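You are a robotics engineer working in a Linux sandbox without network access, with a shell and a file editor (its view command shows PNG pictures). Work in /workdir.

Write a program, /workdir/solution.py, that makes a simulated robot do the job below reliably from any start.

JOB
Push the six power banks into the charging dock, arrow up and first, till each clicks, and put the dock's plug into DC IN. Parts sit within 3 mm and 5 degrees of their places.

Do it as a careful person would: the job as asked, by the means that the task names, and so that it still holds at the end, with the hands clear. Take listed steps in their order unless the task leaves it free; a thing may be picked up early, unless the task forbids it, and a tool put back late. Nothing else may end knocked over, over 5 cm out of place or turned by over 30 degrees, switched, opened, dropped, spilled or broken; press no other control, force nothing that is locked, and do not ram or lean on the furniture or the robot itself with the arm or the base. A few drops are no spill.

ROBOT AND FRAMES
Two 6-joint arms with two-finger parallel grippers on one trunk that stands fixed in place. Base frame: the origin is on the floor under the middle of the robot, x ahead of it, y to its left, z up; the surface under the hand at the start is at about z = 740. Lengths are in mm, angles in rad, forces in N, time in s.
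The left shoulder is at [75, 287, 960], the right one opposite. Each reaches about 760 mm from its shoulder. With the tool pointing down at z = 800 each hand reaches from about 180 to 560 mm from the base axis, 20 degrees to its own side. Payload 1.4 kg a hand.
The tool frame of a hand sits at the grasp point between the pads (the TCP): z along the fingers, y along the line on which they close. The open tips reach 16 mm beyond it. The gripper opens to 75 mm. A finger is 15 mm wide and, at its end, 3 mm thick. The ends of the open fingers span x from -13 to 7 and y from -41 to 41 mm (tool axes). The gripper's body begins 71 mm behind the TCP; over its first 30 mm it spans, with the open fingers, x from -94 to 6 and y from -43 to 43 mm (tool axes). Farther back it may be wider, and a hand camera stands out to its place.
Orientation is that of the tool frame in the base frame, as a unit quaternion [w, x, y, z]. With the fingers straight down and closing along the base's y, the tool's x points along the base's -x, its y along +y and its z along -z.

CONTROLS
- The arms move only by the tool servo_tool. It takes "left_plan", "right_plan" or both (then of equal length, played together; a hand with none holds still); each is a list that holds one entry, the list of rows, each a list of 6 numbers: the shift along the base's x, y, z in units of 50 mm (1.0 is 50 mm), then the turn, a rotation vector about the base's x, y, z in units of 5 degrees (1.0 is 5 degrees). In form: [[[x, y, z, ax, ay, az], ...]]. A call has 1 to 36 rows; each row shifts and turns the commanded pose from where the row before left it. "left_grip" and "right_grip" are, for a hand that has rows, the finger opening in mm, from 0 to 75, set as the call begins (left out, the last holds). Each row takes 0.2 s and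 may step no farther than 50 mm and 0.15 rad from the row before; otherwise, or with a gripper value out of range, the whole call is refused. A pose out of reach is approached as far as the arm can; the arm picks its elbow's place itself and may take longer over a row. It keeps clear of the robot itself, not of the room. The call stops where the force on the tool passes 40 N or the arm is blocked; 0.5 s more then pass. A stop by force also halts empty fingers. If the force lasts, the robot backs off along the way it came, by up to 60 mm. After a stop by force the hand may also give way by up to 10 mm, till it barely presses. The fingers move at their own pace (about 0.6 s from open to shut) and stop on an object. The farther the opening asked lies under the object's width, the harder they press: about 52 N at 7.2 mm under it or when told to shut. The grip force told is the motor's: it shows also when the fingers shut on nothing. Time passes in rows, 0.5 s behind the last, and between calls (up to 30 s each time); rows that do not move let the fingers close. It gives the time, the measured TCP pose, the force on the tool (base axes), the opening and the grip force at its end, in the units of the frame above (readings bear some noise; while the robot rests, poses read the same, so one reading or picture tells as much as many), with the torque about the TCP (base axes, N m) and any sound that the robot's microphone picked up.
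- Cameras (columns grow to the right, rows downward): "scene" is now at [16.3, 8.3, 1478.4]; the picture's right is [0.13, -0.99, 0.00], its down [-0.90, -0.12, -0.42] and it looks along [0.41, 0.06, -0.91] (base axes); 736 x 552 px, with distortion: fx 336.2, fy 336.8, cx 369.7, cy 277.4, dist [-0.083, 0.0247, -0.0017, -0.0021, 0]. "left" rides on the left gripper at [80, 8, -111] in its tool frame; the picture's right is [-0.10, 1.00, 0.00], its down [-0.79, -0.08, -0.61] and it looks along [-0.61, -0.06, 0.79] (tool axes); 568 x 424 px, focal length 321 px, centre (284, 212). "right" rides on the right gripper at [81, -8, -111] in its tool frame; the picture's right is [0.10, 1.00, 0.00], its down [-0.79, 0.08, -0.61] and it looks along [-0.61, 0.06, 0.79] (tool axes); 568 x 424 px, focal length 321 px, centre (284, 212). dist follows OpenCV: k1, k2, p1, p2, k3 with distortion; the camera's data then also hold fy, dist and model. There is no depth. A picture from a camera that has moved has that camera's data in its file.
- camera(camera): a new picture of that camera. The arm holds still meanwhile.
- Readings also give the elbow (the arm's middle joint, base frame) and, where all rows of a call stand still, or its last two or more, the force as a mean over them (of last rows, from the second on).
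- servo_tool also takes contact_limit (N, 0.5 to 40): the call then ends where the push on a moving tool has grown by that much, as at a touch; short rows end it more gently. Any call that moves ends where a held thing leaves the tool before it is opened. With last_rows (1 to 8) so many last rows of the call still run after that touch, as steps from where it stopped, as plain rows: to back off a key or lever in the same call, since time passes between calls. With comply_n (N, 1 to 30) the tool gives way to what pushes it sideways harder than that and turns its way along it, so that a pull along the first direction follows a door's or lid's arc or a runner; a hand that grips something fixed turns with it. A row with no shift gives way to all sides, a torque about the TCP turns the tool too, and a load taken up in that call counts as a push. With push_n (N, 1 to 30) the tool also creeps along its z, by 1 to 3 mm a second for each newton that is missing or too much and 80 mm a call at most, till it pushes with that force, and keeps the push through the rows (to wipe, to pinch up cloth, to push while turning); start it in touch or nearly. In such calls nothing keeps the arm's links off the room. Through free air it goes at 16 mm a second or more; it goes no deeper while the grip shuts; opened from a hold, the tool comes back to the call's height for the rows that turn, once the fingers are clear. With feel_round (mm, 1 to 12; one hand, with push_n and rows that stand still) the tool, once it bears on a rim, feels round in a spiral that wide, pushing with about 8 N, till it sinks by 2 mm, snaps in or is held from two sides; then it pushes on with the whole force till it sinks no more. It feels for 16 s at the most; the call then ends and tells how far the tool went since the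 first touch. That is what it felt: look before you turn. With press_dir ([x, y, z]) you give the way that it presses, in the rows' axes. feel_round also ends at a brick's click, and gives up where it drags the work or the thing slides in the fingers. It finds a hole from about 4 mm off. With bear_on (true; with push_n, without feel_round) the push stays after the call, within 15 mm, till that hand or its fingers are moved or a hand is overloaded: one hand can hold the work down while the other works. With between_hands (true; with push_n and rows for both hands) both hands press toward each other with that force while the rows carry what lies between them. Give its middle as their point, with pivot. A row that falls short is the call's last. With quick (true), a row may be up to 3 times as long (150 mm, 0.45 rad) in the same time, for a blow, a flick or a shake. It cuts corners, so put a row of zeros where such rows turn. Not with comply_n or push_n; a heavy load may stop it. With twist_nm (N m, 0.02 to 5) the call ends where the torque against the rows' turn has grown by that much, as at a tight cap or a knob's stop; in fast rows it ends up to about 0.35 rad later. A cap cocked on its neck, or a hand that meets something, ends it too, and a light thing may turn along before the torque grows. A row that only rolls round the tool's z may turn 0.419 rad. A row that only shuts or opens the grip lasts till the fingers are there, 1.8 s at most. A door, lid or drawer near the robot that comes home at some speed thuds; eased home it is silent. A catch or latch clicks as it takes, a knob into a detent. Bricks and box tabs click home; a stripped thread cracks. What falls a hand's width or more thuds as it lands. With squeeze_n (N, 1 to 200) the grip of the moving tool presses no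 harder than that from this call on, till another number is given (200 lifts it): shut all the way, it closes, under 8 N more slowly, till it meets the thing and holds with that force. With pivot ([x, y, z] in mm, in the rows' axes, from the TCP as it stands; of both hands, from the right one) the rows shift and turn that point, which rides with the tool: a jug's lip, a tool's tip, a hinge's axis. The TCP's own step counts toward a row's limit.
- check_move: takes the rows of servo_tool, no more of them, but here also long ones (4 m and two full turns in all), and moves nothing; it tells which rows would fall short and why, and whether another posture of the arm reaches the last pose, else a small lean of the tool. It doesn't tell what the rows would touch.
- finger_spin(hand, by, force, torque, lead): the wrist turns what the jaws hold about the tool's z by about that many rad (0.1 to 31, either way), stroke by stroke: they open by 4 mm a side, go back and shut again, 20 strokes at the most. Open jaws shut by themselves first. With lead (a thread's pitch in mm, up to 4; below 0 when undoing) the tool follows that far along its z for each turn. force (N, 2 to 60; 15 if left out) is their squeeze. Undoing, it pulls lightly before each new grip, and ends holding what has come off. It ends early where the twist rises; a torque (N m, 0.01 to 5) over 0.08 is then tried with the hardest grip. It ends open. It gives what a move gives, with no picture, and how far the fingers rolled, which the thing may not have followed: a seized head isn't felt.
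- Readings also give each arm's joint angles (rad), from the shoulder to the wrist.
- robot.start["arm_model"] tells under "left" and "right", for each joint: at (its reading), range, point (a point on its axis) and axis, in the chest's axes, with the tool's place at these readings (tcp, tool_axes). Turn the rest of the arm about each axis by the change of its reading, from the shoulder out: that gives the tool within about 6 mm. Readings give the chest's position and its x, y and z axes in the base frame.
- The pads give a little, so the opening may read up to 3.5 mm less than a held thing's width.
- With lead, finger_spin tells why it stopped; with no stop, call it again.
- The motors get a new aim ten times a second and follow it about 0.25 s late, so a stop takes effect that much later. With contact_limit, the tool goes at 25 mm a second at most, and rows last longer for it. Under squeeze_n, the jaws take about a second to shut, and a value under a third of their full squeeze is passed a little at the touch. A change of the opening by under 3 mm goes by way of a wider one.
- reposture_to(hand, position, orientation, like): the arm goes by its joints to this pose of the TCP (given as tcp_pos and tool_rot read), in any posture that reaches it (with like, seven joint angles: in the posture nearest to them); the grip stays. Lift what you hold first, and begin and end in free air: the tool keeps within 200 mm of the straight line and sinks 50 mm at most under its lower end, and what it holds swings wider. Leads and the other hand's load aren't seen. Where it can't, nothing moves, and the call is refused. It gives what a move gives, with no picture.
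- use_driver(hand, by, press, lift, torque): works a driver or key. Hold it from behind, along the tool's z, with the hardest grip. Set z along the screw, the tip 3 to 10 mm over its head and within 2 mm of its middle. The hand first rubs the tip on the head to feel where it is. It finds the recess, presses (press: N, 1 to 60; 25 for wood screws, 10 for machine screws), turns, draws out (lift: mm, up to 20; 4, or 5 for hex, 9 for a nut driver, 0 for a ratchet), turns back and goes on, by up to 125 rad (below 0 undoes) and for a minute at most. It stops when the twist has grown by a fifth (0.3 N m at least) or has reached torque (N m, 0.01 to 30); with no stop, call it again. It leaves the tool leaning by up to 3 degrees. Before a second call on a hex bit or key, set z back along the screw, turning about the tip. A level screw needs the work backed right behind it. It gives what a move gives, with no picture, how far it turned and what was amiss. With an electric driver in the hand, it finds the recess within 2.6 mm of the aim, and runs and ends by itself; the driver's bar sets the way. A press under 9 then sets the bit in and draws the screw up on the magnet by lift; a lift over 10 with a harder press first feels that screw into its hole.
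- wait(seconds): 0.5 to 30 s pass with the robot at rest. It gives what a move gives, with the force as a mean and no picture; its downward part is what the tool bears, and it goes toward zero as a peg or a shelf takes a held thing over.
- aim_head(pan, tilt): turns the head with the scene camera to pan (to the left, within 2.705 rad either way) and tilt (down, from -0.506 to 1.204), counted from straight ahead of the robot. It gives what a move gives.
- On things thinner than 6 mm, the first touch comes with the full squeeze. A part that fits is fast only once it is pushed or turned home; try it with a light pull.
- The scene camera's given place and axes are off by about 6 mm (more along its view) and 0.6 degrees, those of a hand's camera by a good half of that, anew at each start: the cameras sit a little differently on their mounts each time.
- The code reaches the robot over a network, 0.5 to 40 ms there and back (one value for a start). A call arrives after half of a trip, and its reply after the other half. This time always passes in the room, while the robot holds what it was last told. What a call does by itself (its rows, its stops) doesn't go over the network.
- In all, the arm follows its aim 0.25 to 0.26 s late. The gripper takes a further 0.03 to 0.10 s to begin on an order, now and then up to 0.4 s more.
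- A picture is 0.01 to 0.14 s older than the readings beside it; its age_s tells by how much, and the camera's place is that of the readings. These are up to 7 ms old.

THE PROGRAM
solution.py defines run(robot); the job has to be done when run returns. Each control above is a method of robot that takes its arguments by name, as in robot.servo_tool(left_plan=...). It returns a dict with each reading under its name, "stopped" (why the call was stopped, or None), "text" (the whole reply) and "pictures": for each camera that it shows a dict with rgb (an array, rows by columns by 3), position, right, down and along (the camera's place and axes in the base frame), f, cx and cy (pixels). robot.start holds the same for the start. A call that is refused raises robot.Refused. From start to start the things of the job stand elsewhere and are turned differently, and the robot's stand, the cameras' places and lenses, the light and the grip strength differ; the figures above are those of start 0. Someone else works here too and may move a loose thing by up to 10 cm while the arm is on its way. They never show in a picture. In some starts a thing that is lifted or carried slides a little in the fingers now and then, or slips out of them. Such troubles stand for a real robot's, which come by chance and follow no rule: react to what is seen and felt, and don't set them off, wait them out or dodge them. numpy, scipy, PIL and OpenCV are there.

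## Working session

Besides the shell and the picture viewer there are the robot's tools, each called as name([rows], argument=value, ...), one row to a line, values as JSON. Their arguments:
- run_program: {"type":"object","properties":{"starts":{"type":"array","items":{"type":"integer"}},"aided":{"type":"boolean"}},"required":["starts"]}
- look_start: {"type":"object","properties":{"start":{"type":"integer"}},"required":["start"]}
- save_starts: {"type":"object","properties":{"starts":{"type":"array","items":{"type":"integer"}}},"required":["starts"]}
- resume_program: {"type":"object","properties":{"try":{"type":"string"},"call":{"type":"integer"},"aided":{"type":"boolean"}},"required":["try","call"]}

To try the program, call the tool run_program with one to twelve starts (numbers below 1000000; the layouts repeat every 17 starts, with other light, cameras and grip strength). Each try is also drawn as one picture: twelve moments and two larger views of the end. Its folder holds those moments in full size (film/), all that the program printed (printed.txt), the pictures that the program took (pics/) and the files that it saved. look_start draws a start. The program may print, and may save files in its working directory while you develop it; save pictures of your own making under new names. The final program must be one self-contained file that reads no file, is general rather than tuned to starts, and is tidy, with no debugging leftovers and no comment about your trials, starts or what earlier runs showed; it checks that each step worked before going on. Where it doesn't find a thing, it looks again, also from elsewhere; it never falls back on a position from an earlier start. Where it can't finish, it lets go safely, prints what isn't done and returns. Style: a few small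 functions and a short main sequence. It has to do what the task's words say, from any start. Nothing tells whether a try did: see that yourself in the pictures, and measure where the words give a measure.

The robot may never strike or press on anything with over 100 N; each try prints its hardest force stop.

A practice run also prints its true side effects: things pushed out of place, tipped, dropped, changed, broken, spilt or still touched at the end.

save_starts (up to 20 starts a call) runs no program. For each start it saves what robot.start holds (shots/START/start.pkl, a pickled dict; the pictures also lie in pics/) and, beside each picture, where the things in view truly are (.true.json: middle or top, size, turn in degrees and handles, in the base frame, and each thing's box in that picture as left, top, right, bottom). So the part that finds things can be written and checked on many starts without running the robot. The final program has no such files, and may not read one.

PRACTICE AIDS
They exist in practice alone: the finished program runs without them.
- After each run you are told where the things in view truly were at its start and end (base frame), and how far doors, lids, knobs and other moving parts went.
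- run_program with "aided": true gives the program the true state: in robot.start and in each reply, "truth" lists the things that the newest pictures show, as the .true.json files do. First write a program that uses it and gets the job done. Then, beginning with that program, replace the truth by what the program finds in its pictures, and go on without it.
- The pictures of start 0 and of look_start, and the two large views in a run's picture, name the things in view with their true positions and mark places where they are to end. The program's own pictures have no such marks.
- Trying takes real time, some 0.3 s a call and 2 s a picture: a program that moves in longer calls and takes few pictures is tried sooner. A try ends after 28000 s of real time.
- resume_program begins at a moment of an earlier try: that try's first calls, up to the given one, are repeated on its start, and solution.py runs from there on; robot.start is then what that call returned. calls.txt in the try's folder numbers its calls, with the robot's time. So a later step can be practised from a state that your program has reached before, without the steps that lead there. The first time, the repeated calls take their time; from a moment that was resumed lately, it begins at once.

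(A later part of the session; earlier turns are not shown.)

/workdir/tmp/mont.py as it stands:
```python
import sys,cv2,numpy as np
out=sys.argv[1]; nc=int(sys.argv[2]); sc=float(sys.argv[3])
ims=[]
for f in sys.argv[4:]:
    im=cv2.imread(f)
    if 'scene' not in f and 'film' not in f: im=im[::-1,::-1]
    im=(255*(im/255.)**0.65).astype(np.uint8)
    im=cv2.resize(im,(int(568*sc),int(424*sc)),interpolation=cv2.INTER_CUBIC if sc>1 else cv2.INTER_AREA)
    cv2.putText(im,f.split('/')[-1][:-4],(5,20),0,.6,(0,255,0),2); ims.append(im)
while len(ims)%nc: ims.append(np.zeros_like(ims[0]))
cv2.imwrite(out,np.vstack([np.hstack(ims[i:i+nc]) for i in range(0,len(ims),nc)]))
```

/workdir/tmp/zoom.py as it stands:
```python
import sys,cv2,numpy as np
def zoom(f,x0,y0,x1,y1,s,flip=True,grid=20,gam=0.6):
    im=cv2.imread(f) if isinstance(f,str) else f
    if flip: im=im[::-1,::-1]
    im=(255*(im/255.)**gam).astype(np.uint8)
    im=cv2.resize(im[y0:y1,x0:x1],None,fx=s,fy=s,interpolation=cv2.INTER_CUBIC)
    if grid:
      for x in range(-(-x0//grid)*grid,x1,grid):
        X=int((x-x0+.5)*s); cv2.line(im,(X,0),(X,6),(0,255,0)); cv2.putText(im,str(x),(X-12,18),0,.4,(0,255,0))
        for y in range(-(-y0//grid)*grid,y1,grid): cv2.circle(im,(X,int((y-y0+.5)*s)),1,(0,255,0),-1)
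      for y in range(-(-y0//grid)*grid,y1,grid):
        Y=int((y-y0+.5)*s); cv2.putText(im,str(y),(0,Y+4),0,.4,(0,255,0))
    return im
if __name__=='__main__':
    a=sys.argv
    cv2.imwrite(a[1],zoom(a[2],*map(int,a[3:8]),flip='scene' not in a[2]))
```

View /workdir/tmp/a.png

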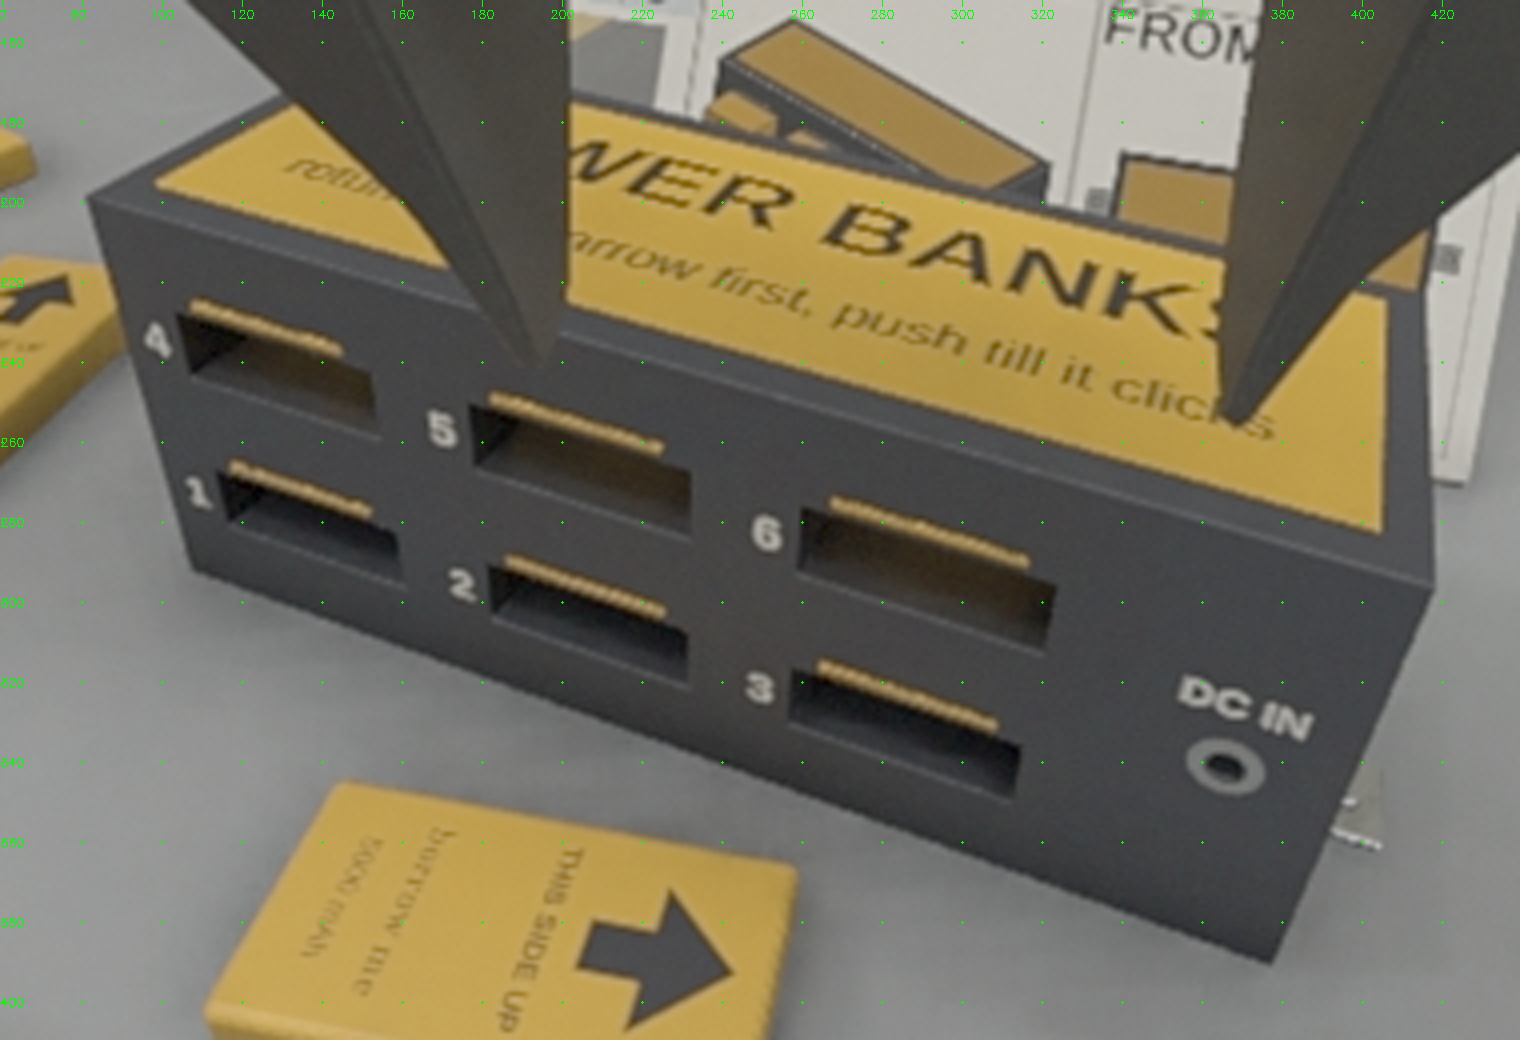

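View /workdir/tmp/b.png

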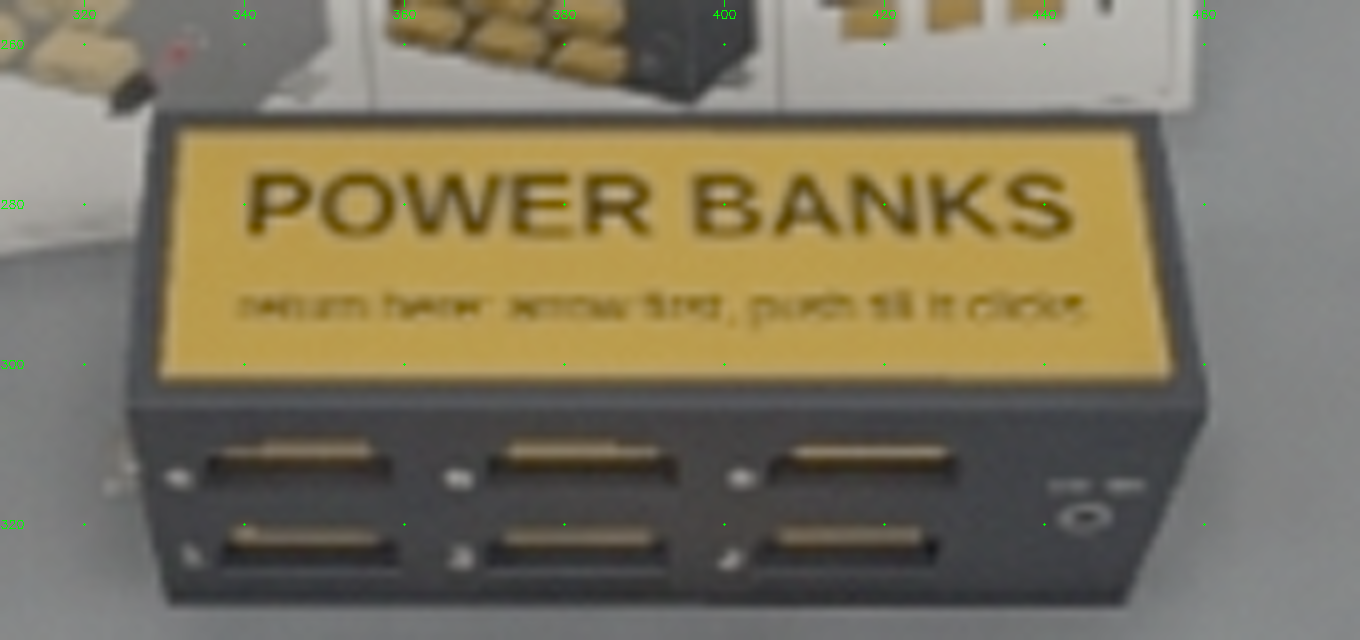

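View /workdir/tmp/c.png

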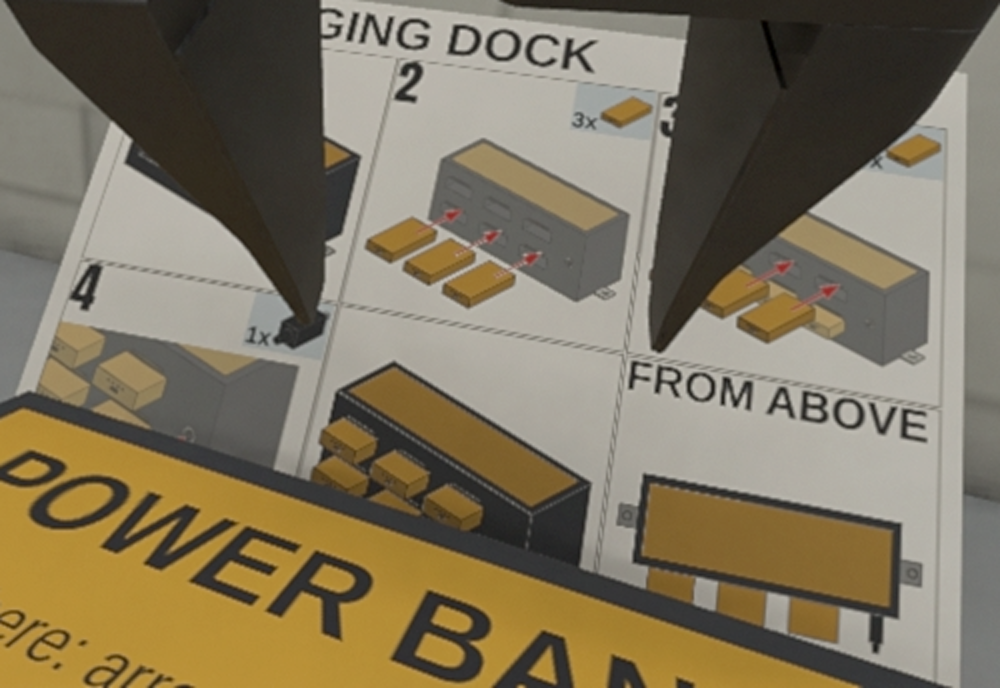

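```bash
cd /workdir; cat > tmp/geo0.py <<'E'
import numpy as np,json,cv2
from scipy.spatial.transform import Rotation as Rot
from scipy.optimize import least_squares
np.set_printoptions(precision=2,suppress=True,linewidth=150)
def cam(f):
    j=json.load(open(f)); R=np.array([j['right'],j['down'],j['along']]).T
    K=np.array([[j['f'],0,j['cx']],[0,j.get('fy',j['f']),j['cy']],[0,0,1]])
    return np.array(j['position']),R,K,np.array(j.get('dist',[0]*5),float)
def ray(c,uv):
    n=cv2.undistortPoints(np.array(uv,float).reshape(-1,1,2),c[2],c[3]).reshape(-1,2)
    return np.c_[n,np.ones(len(n))]@c[1].T
def onz(c,uv,z):
    d=ray(c,uv); return c[0]+d*((z-c[0][2])/d[:,2:])
c=cam('runs/004_start0/pics/006_scene.json')
b=onz(c,[(330.3,329.7),(450,329.7)],740);print(b,np.linalg.norm(b[0]-b[1]))
for z in (850,860,870):
    t=onz(c,[(329,268.3),(454,268.3),(460.3,305),(325.3,305)],z);print(z,t,np.linalg.norm(t[2]-t[3]))
# hand picture
h=cam('runs/004_start0/pics/008_right.json')
def px(X,Y): return (567-(60+X/4-.5),423-(150+Y/4-.5))
cor=[px(87,199),px(1436,589),px(1273,965),px(195,571)]
d=ray(h,cor)
W=np.linalg.norm(b[0]-b[1])
def res(x):
    R=Rot.from_rotvec(x[:3]).as_matrix();H=x[6]
    P=np.array([[0,W/2,H],[0,-W/2,H],[0,-W/2,0],[0,W/2,0]])@R.T+x[3:6]
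    q=(P-h[0])@h[1]
    return (q[:,:2]/q[:,2:]*321.1+[284,212]-np.array(cor)).ravel()
r=least_squares(res,[0,0,0,400,-40,740,120]);print(r.x,np.degrees(r.x[:3]),r.fun)
R=Rot.from_rotvec(r.x[:3]).as_matrix();t=r.x[3:6]
def face(X,Y,x=0):
    o=R.T@(h[0]-t);d=R.T@ray(h,[px(X,Y)])[0];return o+d*((x-o[0])/d[0])
for n,p in dict(s4=[(176,313),(190,373),(376,430)],s5=[(470,404),(474,466),(692,472),(692,538)],s6=[(801,506),(797,572),(1057,584),(1046,655)],s1=[(217,469),(227,520),(403,584)],s2=[(488,563),(492,616),(689,634),(688,688)],s3=[(791,668),(789,722),(1023,745),(1015,800)],ring=[(1226,766),(1187,760),(1265,773)],st6=[(831,500),(1028,563)],st3=[(819,665),(997,725)]).items():
    print(n,[face(*q) for q in p])
o=R.T@(h[0]-t)
for q in [(153,184),(1382,532),(1388,298),(1422,285)]:
    d=R.T@ray(h,[px(*q)])[0];print(o+d*((r.x[6]-o[2])/d[2]))
E
python3 tmp/geo0.py
```

```text
[[ 406.14   98.44  740.  ]
 [ 405.96 -199.16  740.  ]] 297.6048336810452
850 [[ 513.31   98.36  850.  ]
 [ 514.01 -201.64  850.  ]
 [ 411.76 -201.28  850.  ]
 [ 411.66   99.29  850.  ]] 300.56673400363115
860 [[ 505.78   96.82  860.  ]
 [ 506.46 -198.49  860.  ]
 [ 405.81 -198.14  860.  ]
 [ 405.71   97.74  860.  ]] 295.8813601298411
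870 [[ 498.24   95.29  870.  ]
 [ 498.92 -195.35  870.  ]
 [ 399.86 -195.    870.  ]
 [ 399.76   96.19  870.  ]] 291.1959862560511
[  0.07  -0.06  -0.05 419.81 -24.21 753.56 120.23] [ 3.84 -3.36 -3.15] [ 0.   -0.01 -0.01  0.01  0.01 -0.01 -0.    0.01]
s4 [array([  0.  , 130.58,  93.72]), array([  0.  , 131.15,  75.55]), array([ 0.  , 77.26, 76.47])]
s5 [array([ 0.  , 49.89, 93.68]), array([ 0.  , 50.84, 75.02]), array([ 0.  , -4.69, 93.85]), array([-0.  , -4.65, 74.47])]
s6 [array([  0.  , -29.73,  93.77]), array([  0.  , -29.7 ,  74.43]), array([  0.  , -84.45,  94.06]), array([  0.  , -85.24,  73.65])]
s1 [array([  0.  , 130.55,  44.54]), array([  0.  , 131.75,  26.11]), array([ 0.  , 77.07, 25.3 ])]
s2 [array([ 0.  , 50.18, 43.99]), array([ 0.  , 50.9 , 25.06]), array([ 0.  , -3.82, 43.18]), array([-0.  , -3.49, 23.98])]
s3 [array([  0.  , -29.6 ,  43.47]), array([  0.  , -29.89,  24.57]), array([  0.  , -84.43,  44.2 ]), array([  0.  , -85.22,  25.15])]
ring [array([  -0.  , -125.49,   58.65]), array([   0.  , -117.88,   56.6 ]), array([   0.  , -133.  ,   60.37])]
st6 [array([  0.  , -36.18,  97.94]), array([  0.  , -78.06,  97.23])]
st3 [array([  0.  , -36.27,  47.62]), array([  0.  , -78.07,  47.75])]
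[ 11.57 141.39 120.23]
[  10.98 -139.45  120.23]
[  95.05 -139.62  120.23]
[ 104.99 -147.48  120.23]
```

```bash
cd /workdir; cat runs/004_start0/calls.txt | cut -c1-200 | head -30; ls runs/004_start0/film; python3 -c "
import cv2;print(cv2.imread('runs/004_start0/film.png').shape)"
```

```text
1 3.4 s servo_tool
2 6.1 s servo_tool
3 6.1 s camera
4 7.2 s aim_head
5 7.2 s camera
6 10.6 s servo_tool
7 10.6 s camera
8 12.5 s servo_tool
9 12.5 s camera
10 14.4 s servo_tool
11 14.4 s camera
12 15.6 s servo_tool
13 15.6 s camera
14 17.2 s servo_tool
15 17.3 s camera
16 18.4 s servo_tool
17 18.4 s camera
18 18.4 s camera
19 20.6 s servo_tool
20 20.6 s camera
21 21.5 s servo_tool
22 21.5 s camera
23 23.0 s servo_tool
24 23.0 s camera
25 24.5 s servo_tool
26 24.5 s camera
00_0s.png
01_6s.png
02_6s.png
03_6s.png
04_7s.png
05_13s.png
06_13s.png
07_18s.png
08_18s.png
09_25s.png
10_25s.png
11_25s.png
(1000, 1280, 3)
```

View /workdir/runs/004_start0/film.png

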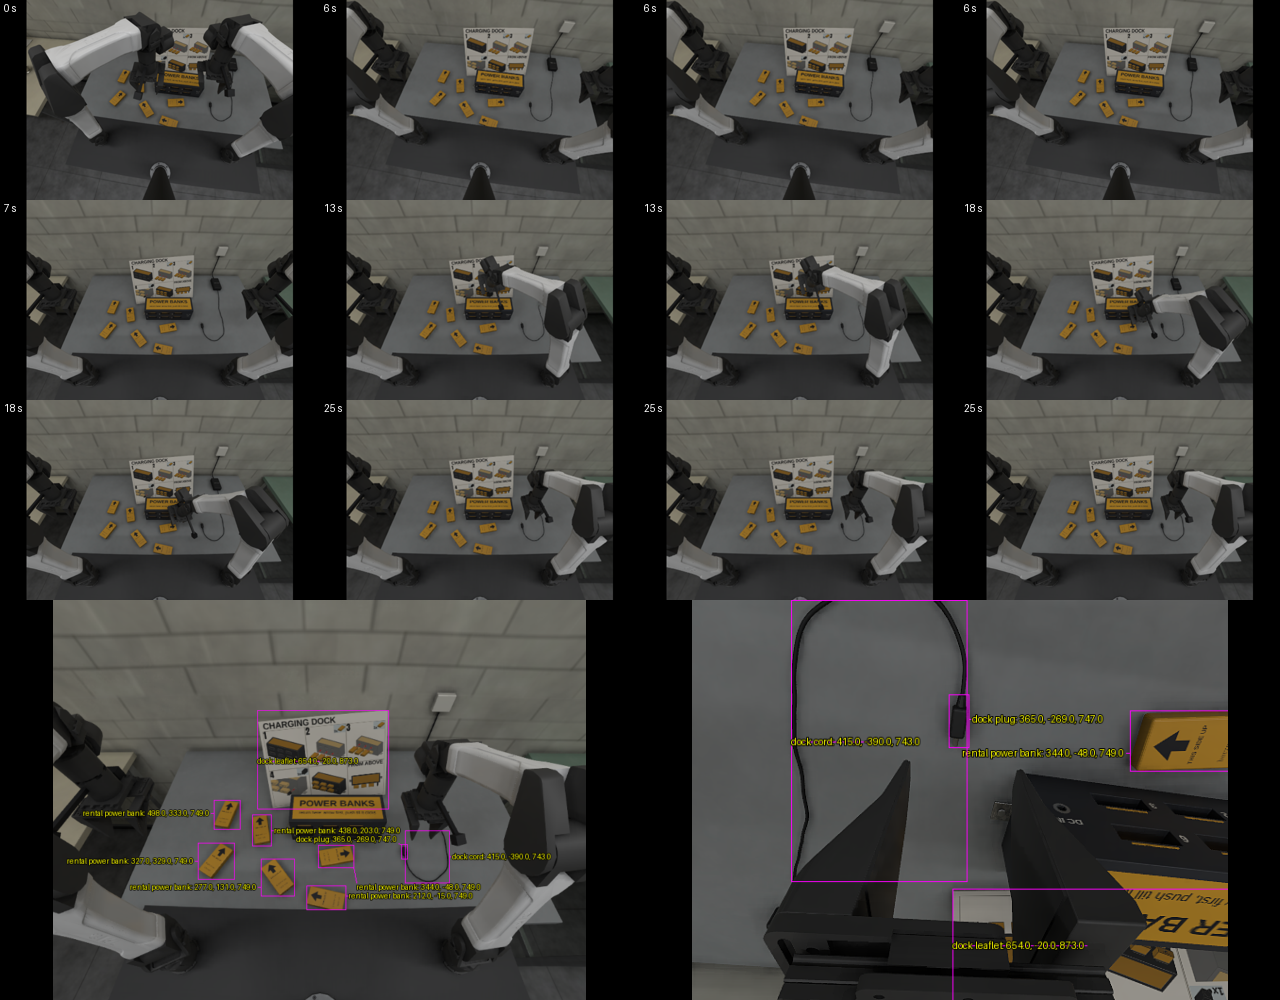

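```bash
cd /workdir; cat > tmp/explore_head.py <<'E'
import numpy as np, pickle
from scipy.spatial.transform import Rotation as Rot
LOG=[]
def tool(yaw,tilt,roll=0):
    return (Rot.from_euler('z',yaw,degrees=True)*Rot.from_euler('x',roll,degrees=True)*Rot.from_euler('y',-tilt,degrees=True)).as_matrix()@np.diag([-1.,1,-1])
def q2R(q): return Rot.from_quat([q[1],q[2],q[3],q[0]]).as_matrix()
st={}
def call(n,**k):
    r=getattr(st['robot'],n)(**k); st['r']=r if 'time' in r else st['r']; LOG.append((n,k,r)); return r
def move(h,p,R,grip=None,step=25,**kw):
    r=st['r']; p0=np.array(r[h+'_tcp_pos']); R0=q2R(r[h+'_tool_rot'])
    d=np.array(p)-p0; w=Rot.from_matrix(R@R0.T).as_rotvec()
    n=int(max(1,np.ceil(np.linalg.norm(d)/step),np.ceil(np.linalg.norm(w)/0.1)))
    rows=[list(d/n/50)+list(np.degrees(w)/n/5)]*n
    k={h+'_plan':[rows]}
    if grip is not None: k[h+'_grip']=grip
    r=call('servo_tool',**k,**kw)
    print(h,'aim',p,'got',r[h+'_tcp_pos'],np.degrees(Rot.from_matrix(q2R(r[h+'_tool_rot'])@R.T).as_rotvec()).round(1),r['stopped'],r[h+'_ft_force'])
    return r
def run(robot):
    st['robot']=robot; st['r']=robot.start; LOG.append(('start',{},robot.start))
    try: main()
    finally: pickle.dump(LOG,open('log.pkl','wb'))
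E
cat tmp/explore_head.py > solution.py; cat >> solution.py <<'E'
def main():
    move('left',[280,430,1020],tool(0,0))
    move('right',[280,-430,1020],tool(0,0))
    call('aim_head',pan=0.0,tilt=0.95)
    call('camera',camera='scene')
    for h,s in (('right',-1),('left',1)):
        move(h,[300,s*200-50,950],tool(0,25),grip=0)
        for p,yaw,tilt in [([300,s*200-50,900],-s*30,25),([300,-50,930],0,15),([300,-50,860],0,30),([300,-50,810],0,30),([310,30,810],0,30),([310,-130,810],0,30),([310,-130,810],20,25),([310,30,810],-20,25),([310,30,900],-20,10),([350,s*200-50,920],-s*55,20)]:
            move(h,p,tool(yaw,tilt)); call('camera',camera=h)
        move(h,[280,s*430,1020],tool(0,0))
    move('right',[300,-130,900],tool(0,30),grip=52)
    move('left',[300,130,930],tool(-80,35),grip=0)
    call('camera',camera='left')
    move('left',[330,60,950],tool(-85,40),grip=75)
    call('camera',camera='left')
E
```

```text
(no output)
```

run_program(starts=[0,17], aided=true)

```text
start 0: the program ran to its end; ended at 60 s after 53 calls; force stops 0; side effects: none; picture: runs/005_start0/film.png
truly, at the start (base frame, mm): rental power bank middle [438.0, 203.0, 749.0], turned -77.0 degrees; rental power bank middle [498.0, 333.0, 749.0], turned -100.0 degrees; rental power bank middle [277.0, 131.0, 749.0], turned -50.0 degrees; rental power bank middle [327.0, 329.0, 749.0], turned -119.0 degrees; rental power bank middle [212.0, -15.0, 749.0], turned -13.0 degrees; rental power bank middle [344.0, -48.0, 749.0], turned -169.0 degrees; dock plug middle [365.0, -269.0, 747.0], turned -89.0 degrees; dock cord middle [415.0, -390.0, 743.0]; dock leaflet middle [654.0, -20.0, 873.0], turned -81.0 degrees
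truly, at the end (base frame, mm): rental power bank middle [438.0, 203.0, 749.0], turned -77.0 degrees; rental power bank middle [498.0, 333.0, 749.0], turned -100.0 degrees; rental power bank middle [277.0, 131.0, 749.0], turned -50.0 degrees; rental power bank middle [327.0, 329.0, 749.0], turned -119.0 degrees; rental power bank middle [212.0, -15.0, 749.0], turned -13.0 degrees; rental power bank middle [344.0, -48.0, 749.0], turned -169.0 degrees; dock plug middle [365.0, -269.0, 747.0], turned -89.0 degrees; dock cord middle [415.0, -390.0, 743.0]; dock leaflet middle [654.0, -20.0, 873.0], turned -81.0 degrees
0, 1020.0] [-0.5 -0.1  0. ] None [-3.5, 3.0, -3.1]
right aim [300, -250, 950] got [299.0, -248.4, 949.4] [0.6 0.4 0.6] None [3.3, 0.6, 1.7]
right aim [300, -250, 900] got [302.7, -251.1, 900.1] [-0.   0.  -0.5] None [-3.3, 1.0, -1.6]
right aim [300, -50, 930] got [298.6, -49.5, 929.8] [ 0.1 -0.4  0.5] None [-1.5, -2.9, -0.8]
right aim [300, -50, 860] got [299.3, -52.2, 860.2] [-0.2  0.5 -0.2] None [0.2, 1.0, 1.1]
right aim [300, -50, 810] got [300.5, -48.2, 811.7] [ 0.1 -0.1 -0.1] None [2.2, 2.6, -0.2]
right aim [310, 30, 810] got [308.9, 29.1, 810.3] [ 0.1 -0.   0. ] None [-1.5, -3.2, 0.6]
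right aim [310, -130, 810] got [312.1, -129.4, 808.8] [-0.3 -0.1 -0.2] None [2.1, 3.3, -1.2]
right aim [310, -130, 810] got [310.1, -129.9, 810.7] [ 0.2 -0.3 -0.3] None [-2.5, 0.0, -0.4]
right aim [310, 30, 810] got [310.2, 29.8, 810.8] [0.4 0.2 0.5] None [-2.2, -4.6, 0.6]
right aim [310, 30, 900] got [310.2, 28.3, 900.0] [-0.2 -0.1 -0.1] None [3.6, 5.3, 0.0]
right aim [350, -250, 920] got [350.2, -249.0, 920.1] [-0.1 -0.  -0.1] None [2.3, 0.5, 0.5]
right aim [280, -430, 1020] got [279.3, -428.8, 1018.9] [-0.1 -0.1  0.3] None [-2.0, 1.5, -2.3]
left aim [300, 150, 950] got [299.0, 147.2, 950.5] [-0.4  0.2 -0.3] None [0.0, 1.5, 0.8]
left aim [300, 150, 900] got [301.3, 152.1, 902.2] [-0.1 -0.3  0.7] None [0.4, -1.6, 0.7]
left aim [300, -50, 930] got [300.6, -50.1, 929.0] [-0.3 -0.1 -0.6] None [-3.2, 4.2, -2.5]
left aim [300, -50, 860] got [300.4, -49.3, 860.2] [0.2 0.3 0.4] None [1.7, -4.4, -0.9]
left aim [300, -50, 810] got [299.9, -51.2, 810.6] [-0.1 -0.1  0.2] None [-1.0, 2.3, 1.6]
left aim [310, 30, 810] got [308.6, 30.0, 808.9] [ 0.  -0.1 -0.1] None [1.7, -4.3, -1.4]
left aim [310, -130, 810] got [310.8, -130.8, 812.5] [-0.1 -0.  -0.4] None [-1.6, 6.2, 0.2]
left aim [310, -130, 810] got [309.9, -129.9, 809.9] [-0.  -0.3  0. ] None [-2.1, 4.6, 1.1]
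left aim [310, 30, 810] got [308.4, 29.2, 808.5] [0.6 0.2 0.4] None [1.6, -3.8, -1.0]
left aim [310, 30, 900] got [310.6, 30.6, 901.5] [-0.  -0.2  0.1] None [-3.5, 2.3, -0.4]
left aim [350, 150, 920] got [350.9, 151.1, 918.6] [ 0.2  0.1 -0.2] None [1.3, -2.0, -1.4]
left aim [280, 430, 1020] got [278.9, 429.5, 1020.4] [-0.5 -0.2  0.1] None [-4.1, -2.6, -2.8]
right aim [300, -130, 900] got [301.6, -130.9, 902.3] [ 0.3  0.5 -0.1] None [-1.0, -1.4, 0.6]
left aim [300, 130, 930] got [299.6, 131.4, 929.8] [0.5 0.1 0.3] None [-0.3, 0.9, -0.3]
left aim [330, 60, 950] got [331.1, 59.9, 950.3] [ 0.1 -0.3 -0.1] None [-3.1, 1.8, -0.5]

start 17: the program ran to its end; ended at 60 s after 53 calls; force stops 0; side effects: none; picture: runs/005_start17/film.png
truly, at the start (base frame, mm): rental power bank middle [438.0, 203.0, 749.0], turned -77.0 degrees; rental power bank middle [498.0, 333.0, 749.0], turned -100.0 degrees; rental power bank middle [277.0, 131.0, 749.0], turned -50.0 degrees; rental power bank middle [327.0, 329.0, 749.0], turned -119.0 degrees; rental power bank middle [212.0, -15.0, 749.0], turned -13.0 degrees; rental power bank middle [344.0, -48.0, 749.0], turned -169.0 degrees; dock plug middle [365.0, -269.0, 747.0], turned -89.0 degrees; dock cord middle [415.0, -390.0, 743.0]; dock leaflet middle [654.0, -20.0, 873.0], turned -81.0 degrees
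truly, at the end (base frame, mm): rental power bank middle [438.0, 203.0, 749.0], turned -77.0 degrees; rental power bank middle [498.0, 333.0, 749.0], turned -100.0 degrees; rental power bank middle [277.0, 131.0, 749.0], turned -50.0 degrees; rental power bank middle [327.0, 329.0, 749.0], turned -119.0 degrees; rental power bank middle [212.0, -15.0, 749.0], turned -13.0 degrees; rental power bank middle [344.0, -48.0, 749.0], turned -169.0 degrees; dock plug middle [365.0, -269.0, 747.0], turned -89.0 degrees; dock cord middle [415.0, -390.0, 743.0]; dock leaflet middle [654.0, -20.0, 873.0], turned -81.0 degrees
8] [-0.1 -0.1  0. ] None [-3.4, 1.0, -1.8]
right aim [300, -250, 950] got [297.4, -246.5, 950.1] [0.4 0.3 0.3] None [3.1, 0.0, 1.1]
right aim [300, -250, 900] got [301.4, -251.6, 900.2] [-0.3 -0.  -0.4] None [-2.1, 0.0, -1.1]
right aim [300, -50, 930] got [300.1, -49.1, 930.9] [ 0.3 -0.3  0.3] None [-3.8, -3.0, -1.0]
right aim [300, -50, 860] got [300.7, -48.7, 859.4] [-0.3  0.3 -0.2] None [0.7, -0.2, 2.3]
right aim [300, -50, 810] got [301.0, -49.8, 812.0] [-0.  -0.1 -0.4] None [-0.5, 0.4, 1.4]
right aim [310, 30, 810] got [307.9, 29.1, 808.5] [ 0.2 -0.   0.5] None [-1.6, -3.8, 1.7]
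right aim [310, -130, 810] got [310.6, -133.2, 811.0] [-0.4 -0.1 -0.5] None [1.9, 2.3, -0.7]
right aim [310, -130, 810] got [310.2, -127.8, 811.0] [ 0.2 -0.1  0.1] None [-2.9, -1.7, 0.6]
right aim [310, 30, 810] got [308.0, 30.3, 809.5] [0.5 0.1 0.2] None [-2.1, -4.0, 0.2]
right aim [310, 30, 900] got [310.3, 30.6, 901.0] [-0.3 -0.3  0.2] None [-4.4, -4.7, -0.7]
right aim [350, -250, 920] got [351.3, -250.7, 917.6] [-0.5  0.2 -0.3] None [-1.4, -0.4, -2.3]
right aim [280, -430, 1020] got [278.0, -428.6, 1021.3] [ 0.1 -0.5  0.2] None [-2.3, 1.0, -2.0]
left aim [300, 150, 950] got [299.4, 148.9, 950.2] [-0.2  0.  -0. ] None [-0.8, 0.6, -2.2]
left aim [300, 150, 900] got [299.9, 150.0, 899.8] [-0.   0.   0.1] None [-0.8, -1.4, 1.7]
left aim [300, -50, 930] got [299.3, -51.6, 930.9] [-0.1 -0.1 -0. ] None [-2.5, 4.3, -1.4]
left aim [300, -50, 860] got [300.5, -47.7, 858.8] [ 0.3  0.2 -0.2] None [0.6, -1.7, 0.3]
left aim [300, -50, 810] got [300.5, -51.3, 811.4] [-0.  -0.1  0.1] None [-1.1, 0.2, 1.6]
left aim [310, 30, 810] got [310.8, 30.3, 808.7] [ 0.2 -0.1  0.3] None [2.1, -1.8, -1.3]
left aim [310, -130, 810] got [308.7, -130.4, 811.1] [-0.3 -0.  -0.1] None [1.5, -4.7, -0.4]
left aim [310, -130, 810] got [309.6, -129.9, 810.7] [ 0.1 -0.1 -0.4] None [-3.3, 7.3, 0.3]
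left aim [310, 30, 810] got [311.1, 29.7, 808.0] [0.4 0.1 0.4] None [1.1, -2.4, -0.7]
left aim [310, 30, 900] got [309.5, 31.3, 901.3] [-0.5 -0.2  0.2] None [-3.8, 2.8, -0.7]
left aim [350, 150, 920] got [350.7, 149.9, 919.4] [0.4 0.2 0.2] None [4.0, -1.4, 0.6]
left aim [280, 430, 1020] got [280.6, 428.2, 1019.3] [-0.2 -0.5 -0.3] None [-2.2, -1.1, -2.2]
right aim [300, -130, 900] got [300.0, -130.4, 901.3] [ 0.1  0.5 -0.1] None [-2.2, -2.5, 0.1]
left aim [300, 130, 930] got [299.2, 131.0, 930.8] [0.5 0.1 0.4] None [1.3, -0.1, 1.1]
left aim [330, 60, 950] got [331.5, 59.7, 948.4] [ 0.  -0.1 -0.4] None [-3.9, 1.9, -1.6]
```

```bash
cd /workdir; P=runs/005_start17/pics; python3 tmp/mont.py tmp/a.png 3 0.9 $(ls $P/*right.png | sed -n '2p;5p;7p') $(ls $P/*left.png | sed -n '6p;12p;13p')
```

```text
(no output)
```

View /workdir/tmp/a.png

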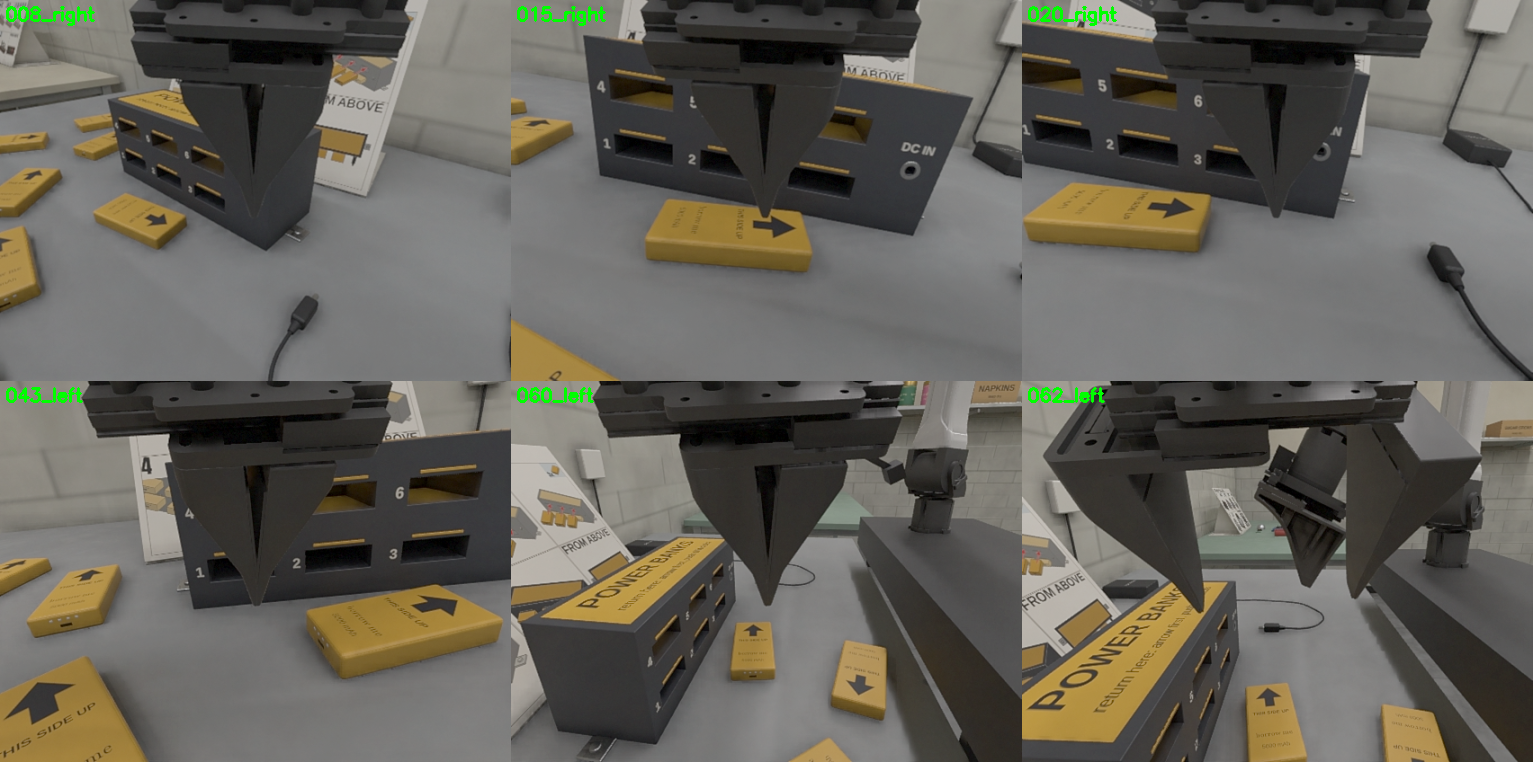

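```bash
cd /workdir; cat > tmp/rect.py <<'E'
import numpy as np,json,cv2,sys
sys.path.insert(0,'tmp')
from zoom import zoom
exec(open('tmp/geo0.py').read().split("def face")[0].replace('print','(lambda *a:0)'))
def rect(f,h,R,t,s=4):
    im=cv2.imread(f)
    ys=160-np.arange(320*s)/s; zs=130-np.arange(140*s)/s
    Y,Z=np.meshgrid(ys,zs);P=np.stack([0*Y,Y,Z],-1)@R.T+t
    q=(P-h[0])@h[1];uv=(q[...,:2]/q[...,2:]*321.1+[284,212]).astype(np.float32)
    o=cv2.remap(im,uv[...,0],uv[...,1],cv2.INTER_CUBIC)
    o=(255*(o/255.)**.55).astype(np.uint8)
    for y in range(-150,160,10):
        for z in range(0,130,10): cv2.circle(o,((160-y)*s,(130-z)*s),1,(0,255,0),-1)
        if y%20==0: cv2.putText(o,str(y),((160-y)*s-12,12),0,.4,(0,255,0))
    for z in range(0,130,10): cv2.putText(o,str(z),(0,(130-z)*s),0,.4,(0,255,0))
    return o
a=rect('runs/004_start0/pics/008_right.png',h,R,t)
b=zoom('runs/005_start17/pics/062_left.png',230,30,430,250,3,gam=.5)
c=zoom('runs/005_start17/pics/015_right.png',330,100,530,280,3,gam=.5)
o=np.zeros((560+660,1280,3),np.uint8);o[:560]=a;o[560:,:600]=b;o[560:1100,620:1220]=c
cv2.imwrite('tmp/a.png',o)
E
python3 tmp/rect.py
```

```text
Traceback (most recent call last):
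  File "/workdir/tmp/rect.py", line 4, in <module>
    exec(open('tmp/geo0.py').read().split("def face")[0].replace('print','(lambda *a:0)'))
    ~~~~^^^^^^^^^^^^^^^^^^^^^^^^^^^^^^^^^^^^^^^^^^^^^^^^^^^^^^^^^^^^^^^^^^^^^^^^^^^^^^^^^^
  File "<string>", line 4
    np.set_(lambda *a:0)options(precision=2,suppress=True,linewidth=150)
                        ^^^^^^^
SyntaxError: invalid syntax
```

View /workdir/tmp/a.png

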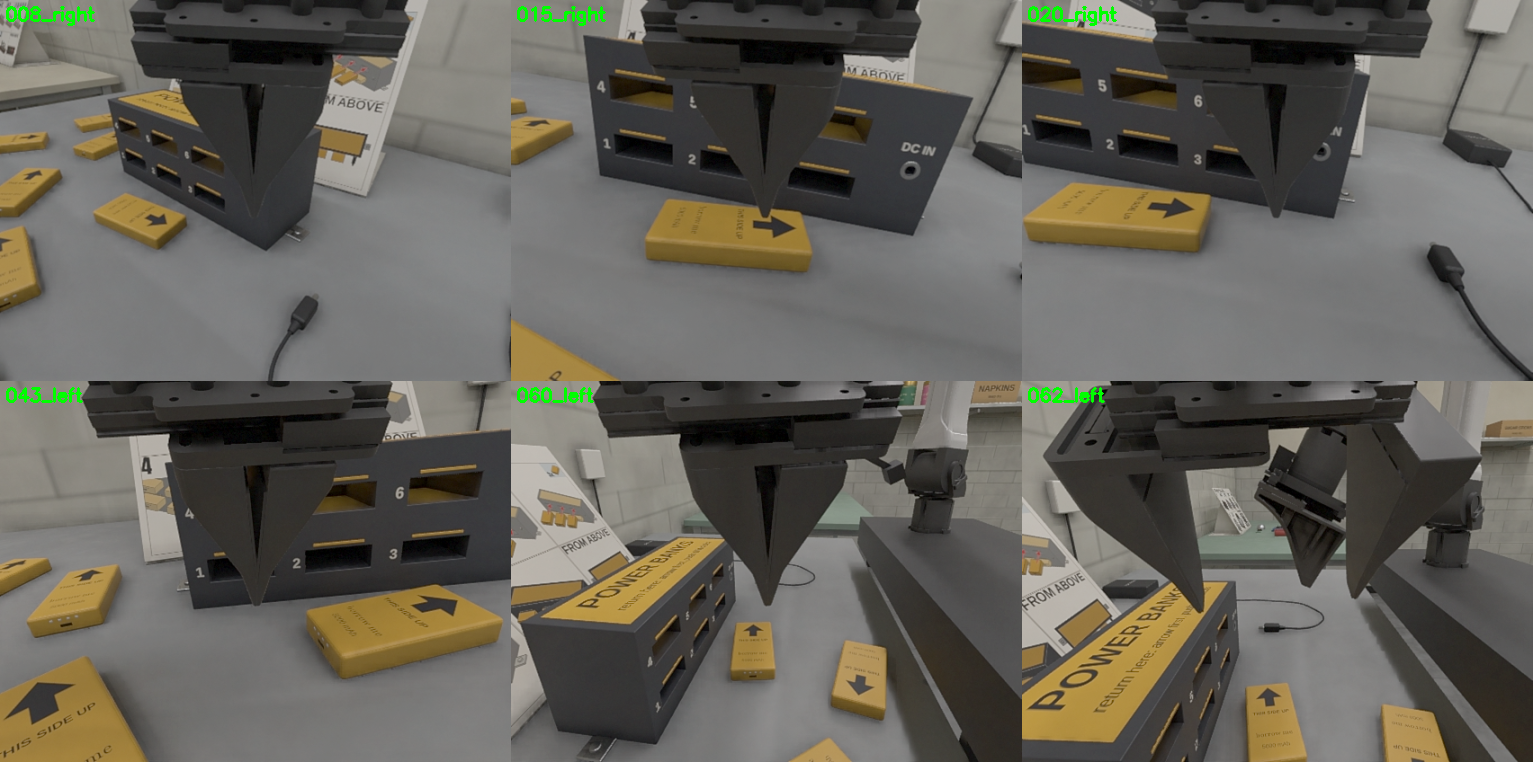

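```bash
cd /workdir; sed -i "s/.replace('print','(lambda \*a:0)')/.replace('print(','(lambda *a:0)(')/" tmp/rect.py; python3 tmp/rect.py && echo ok
```

```text
ok
```

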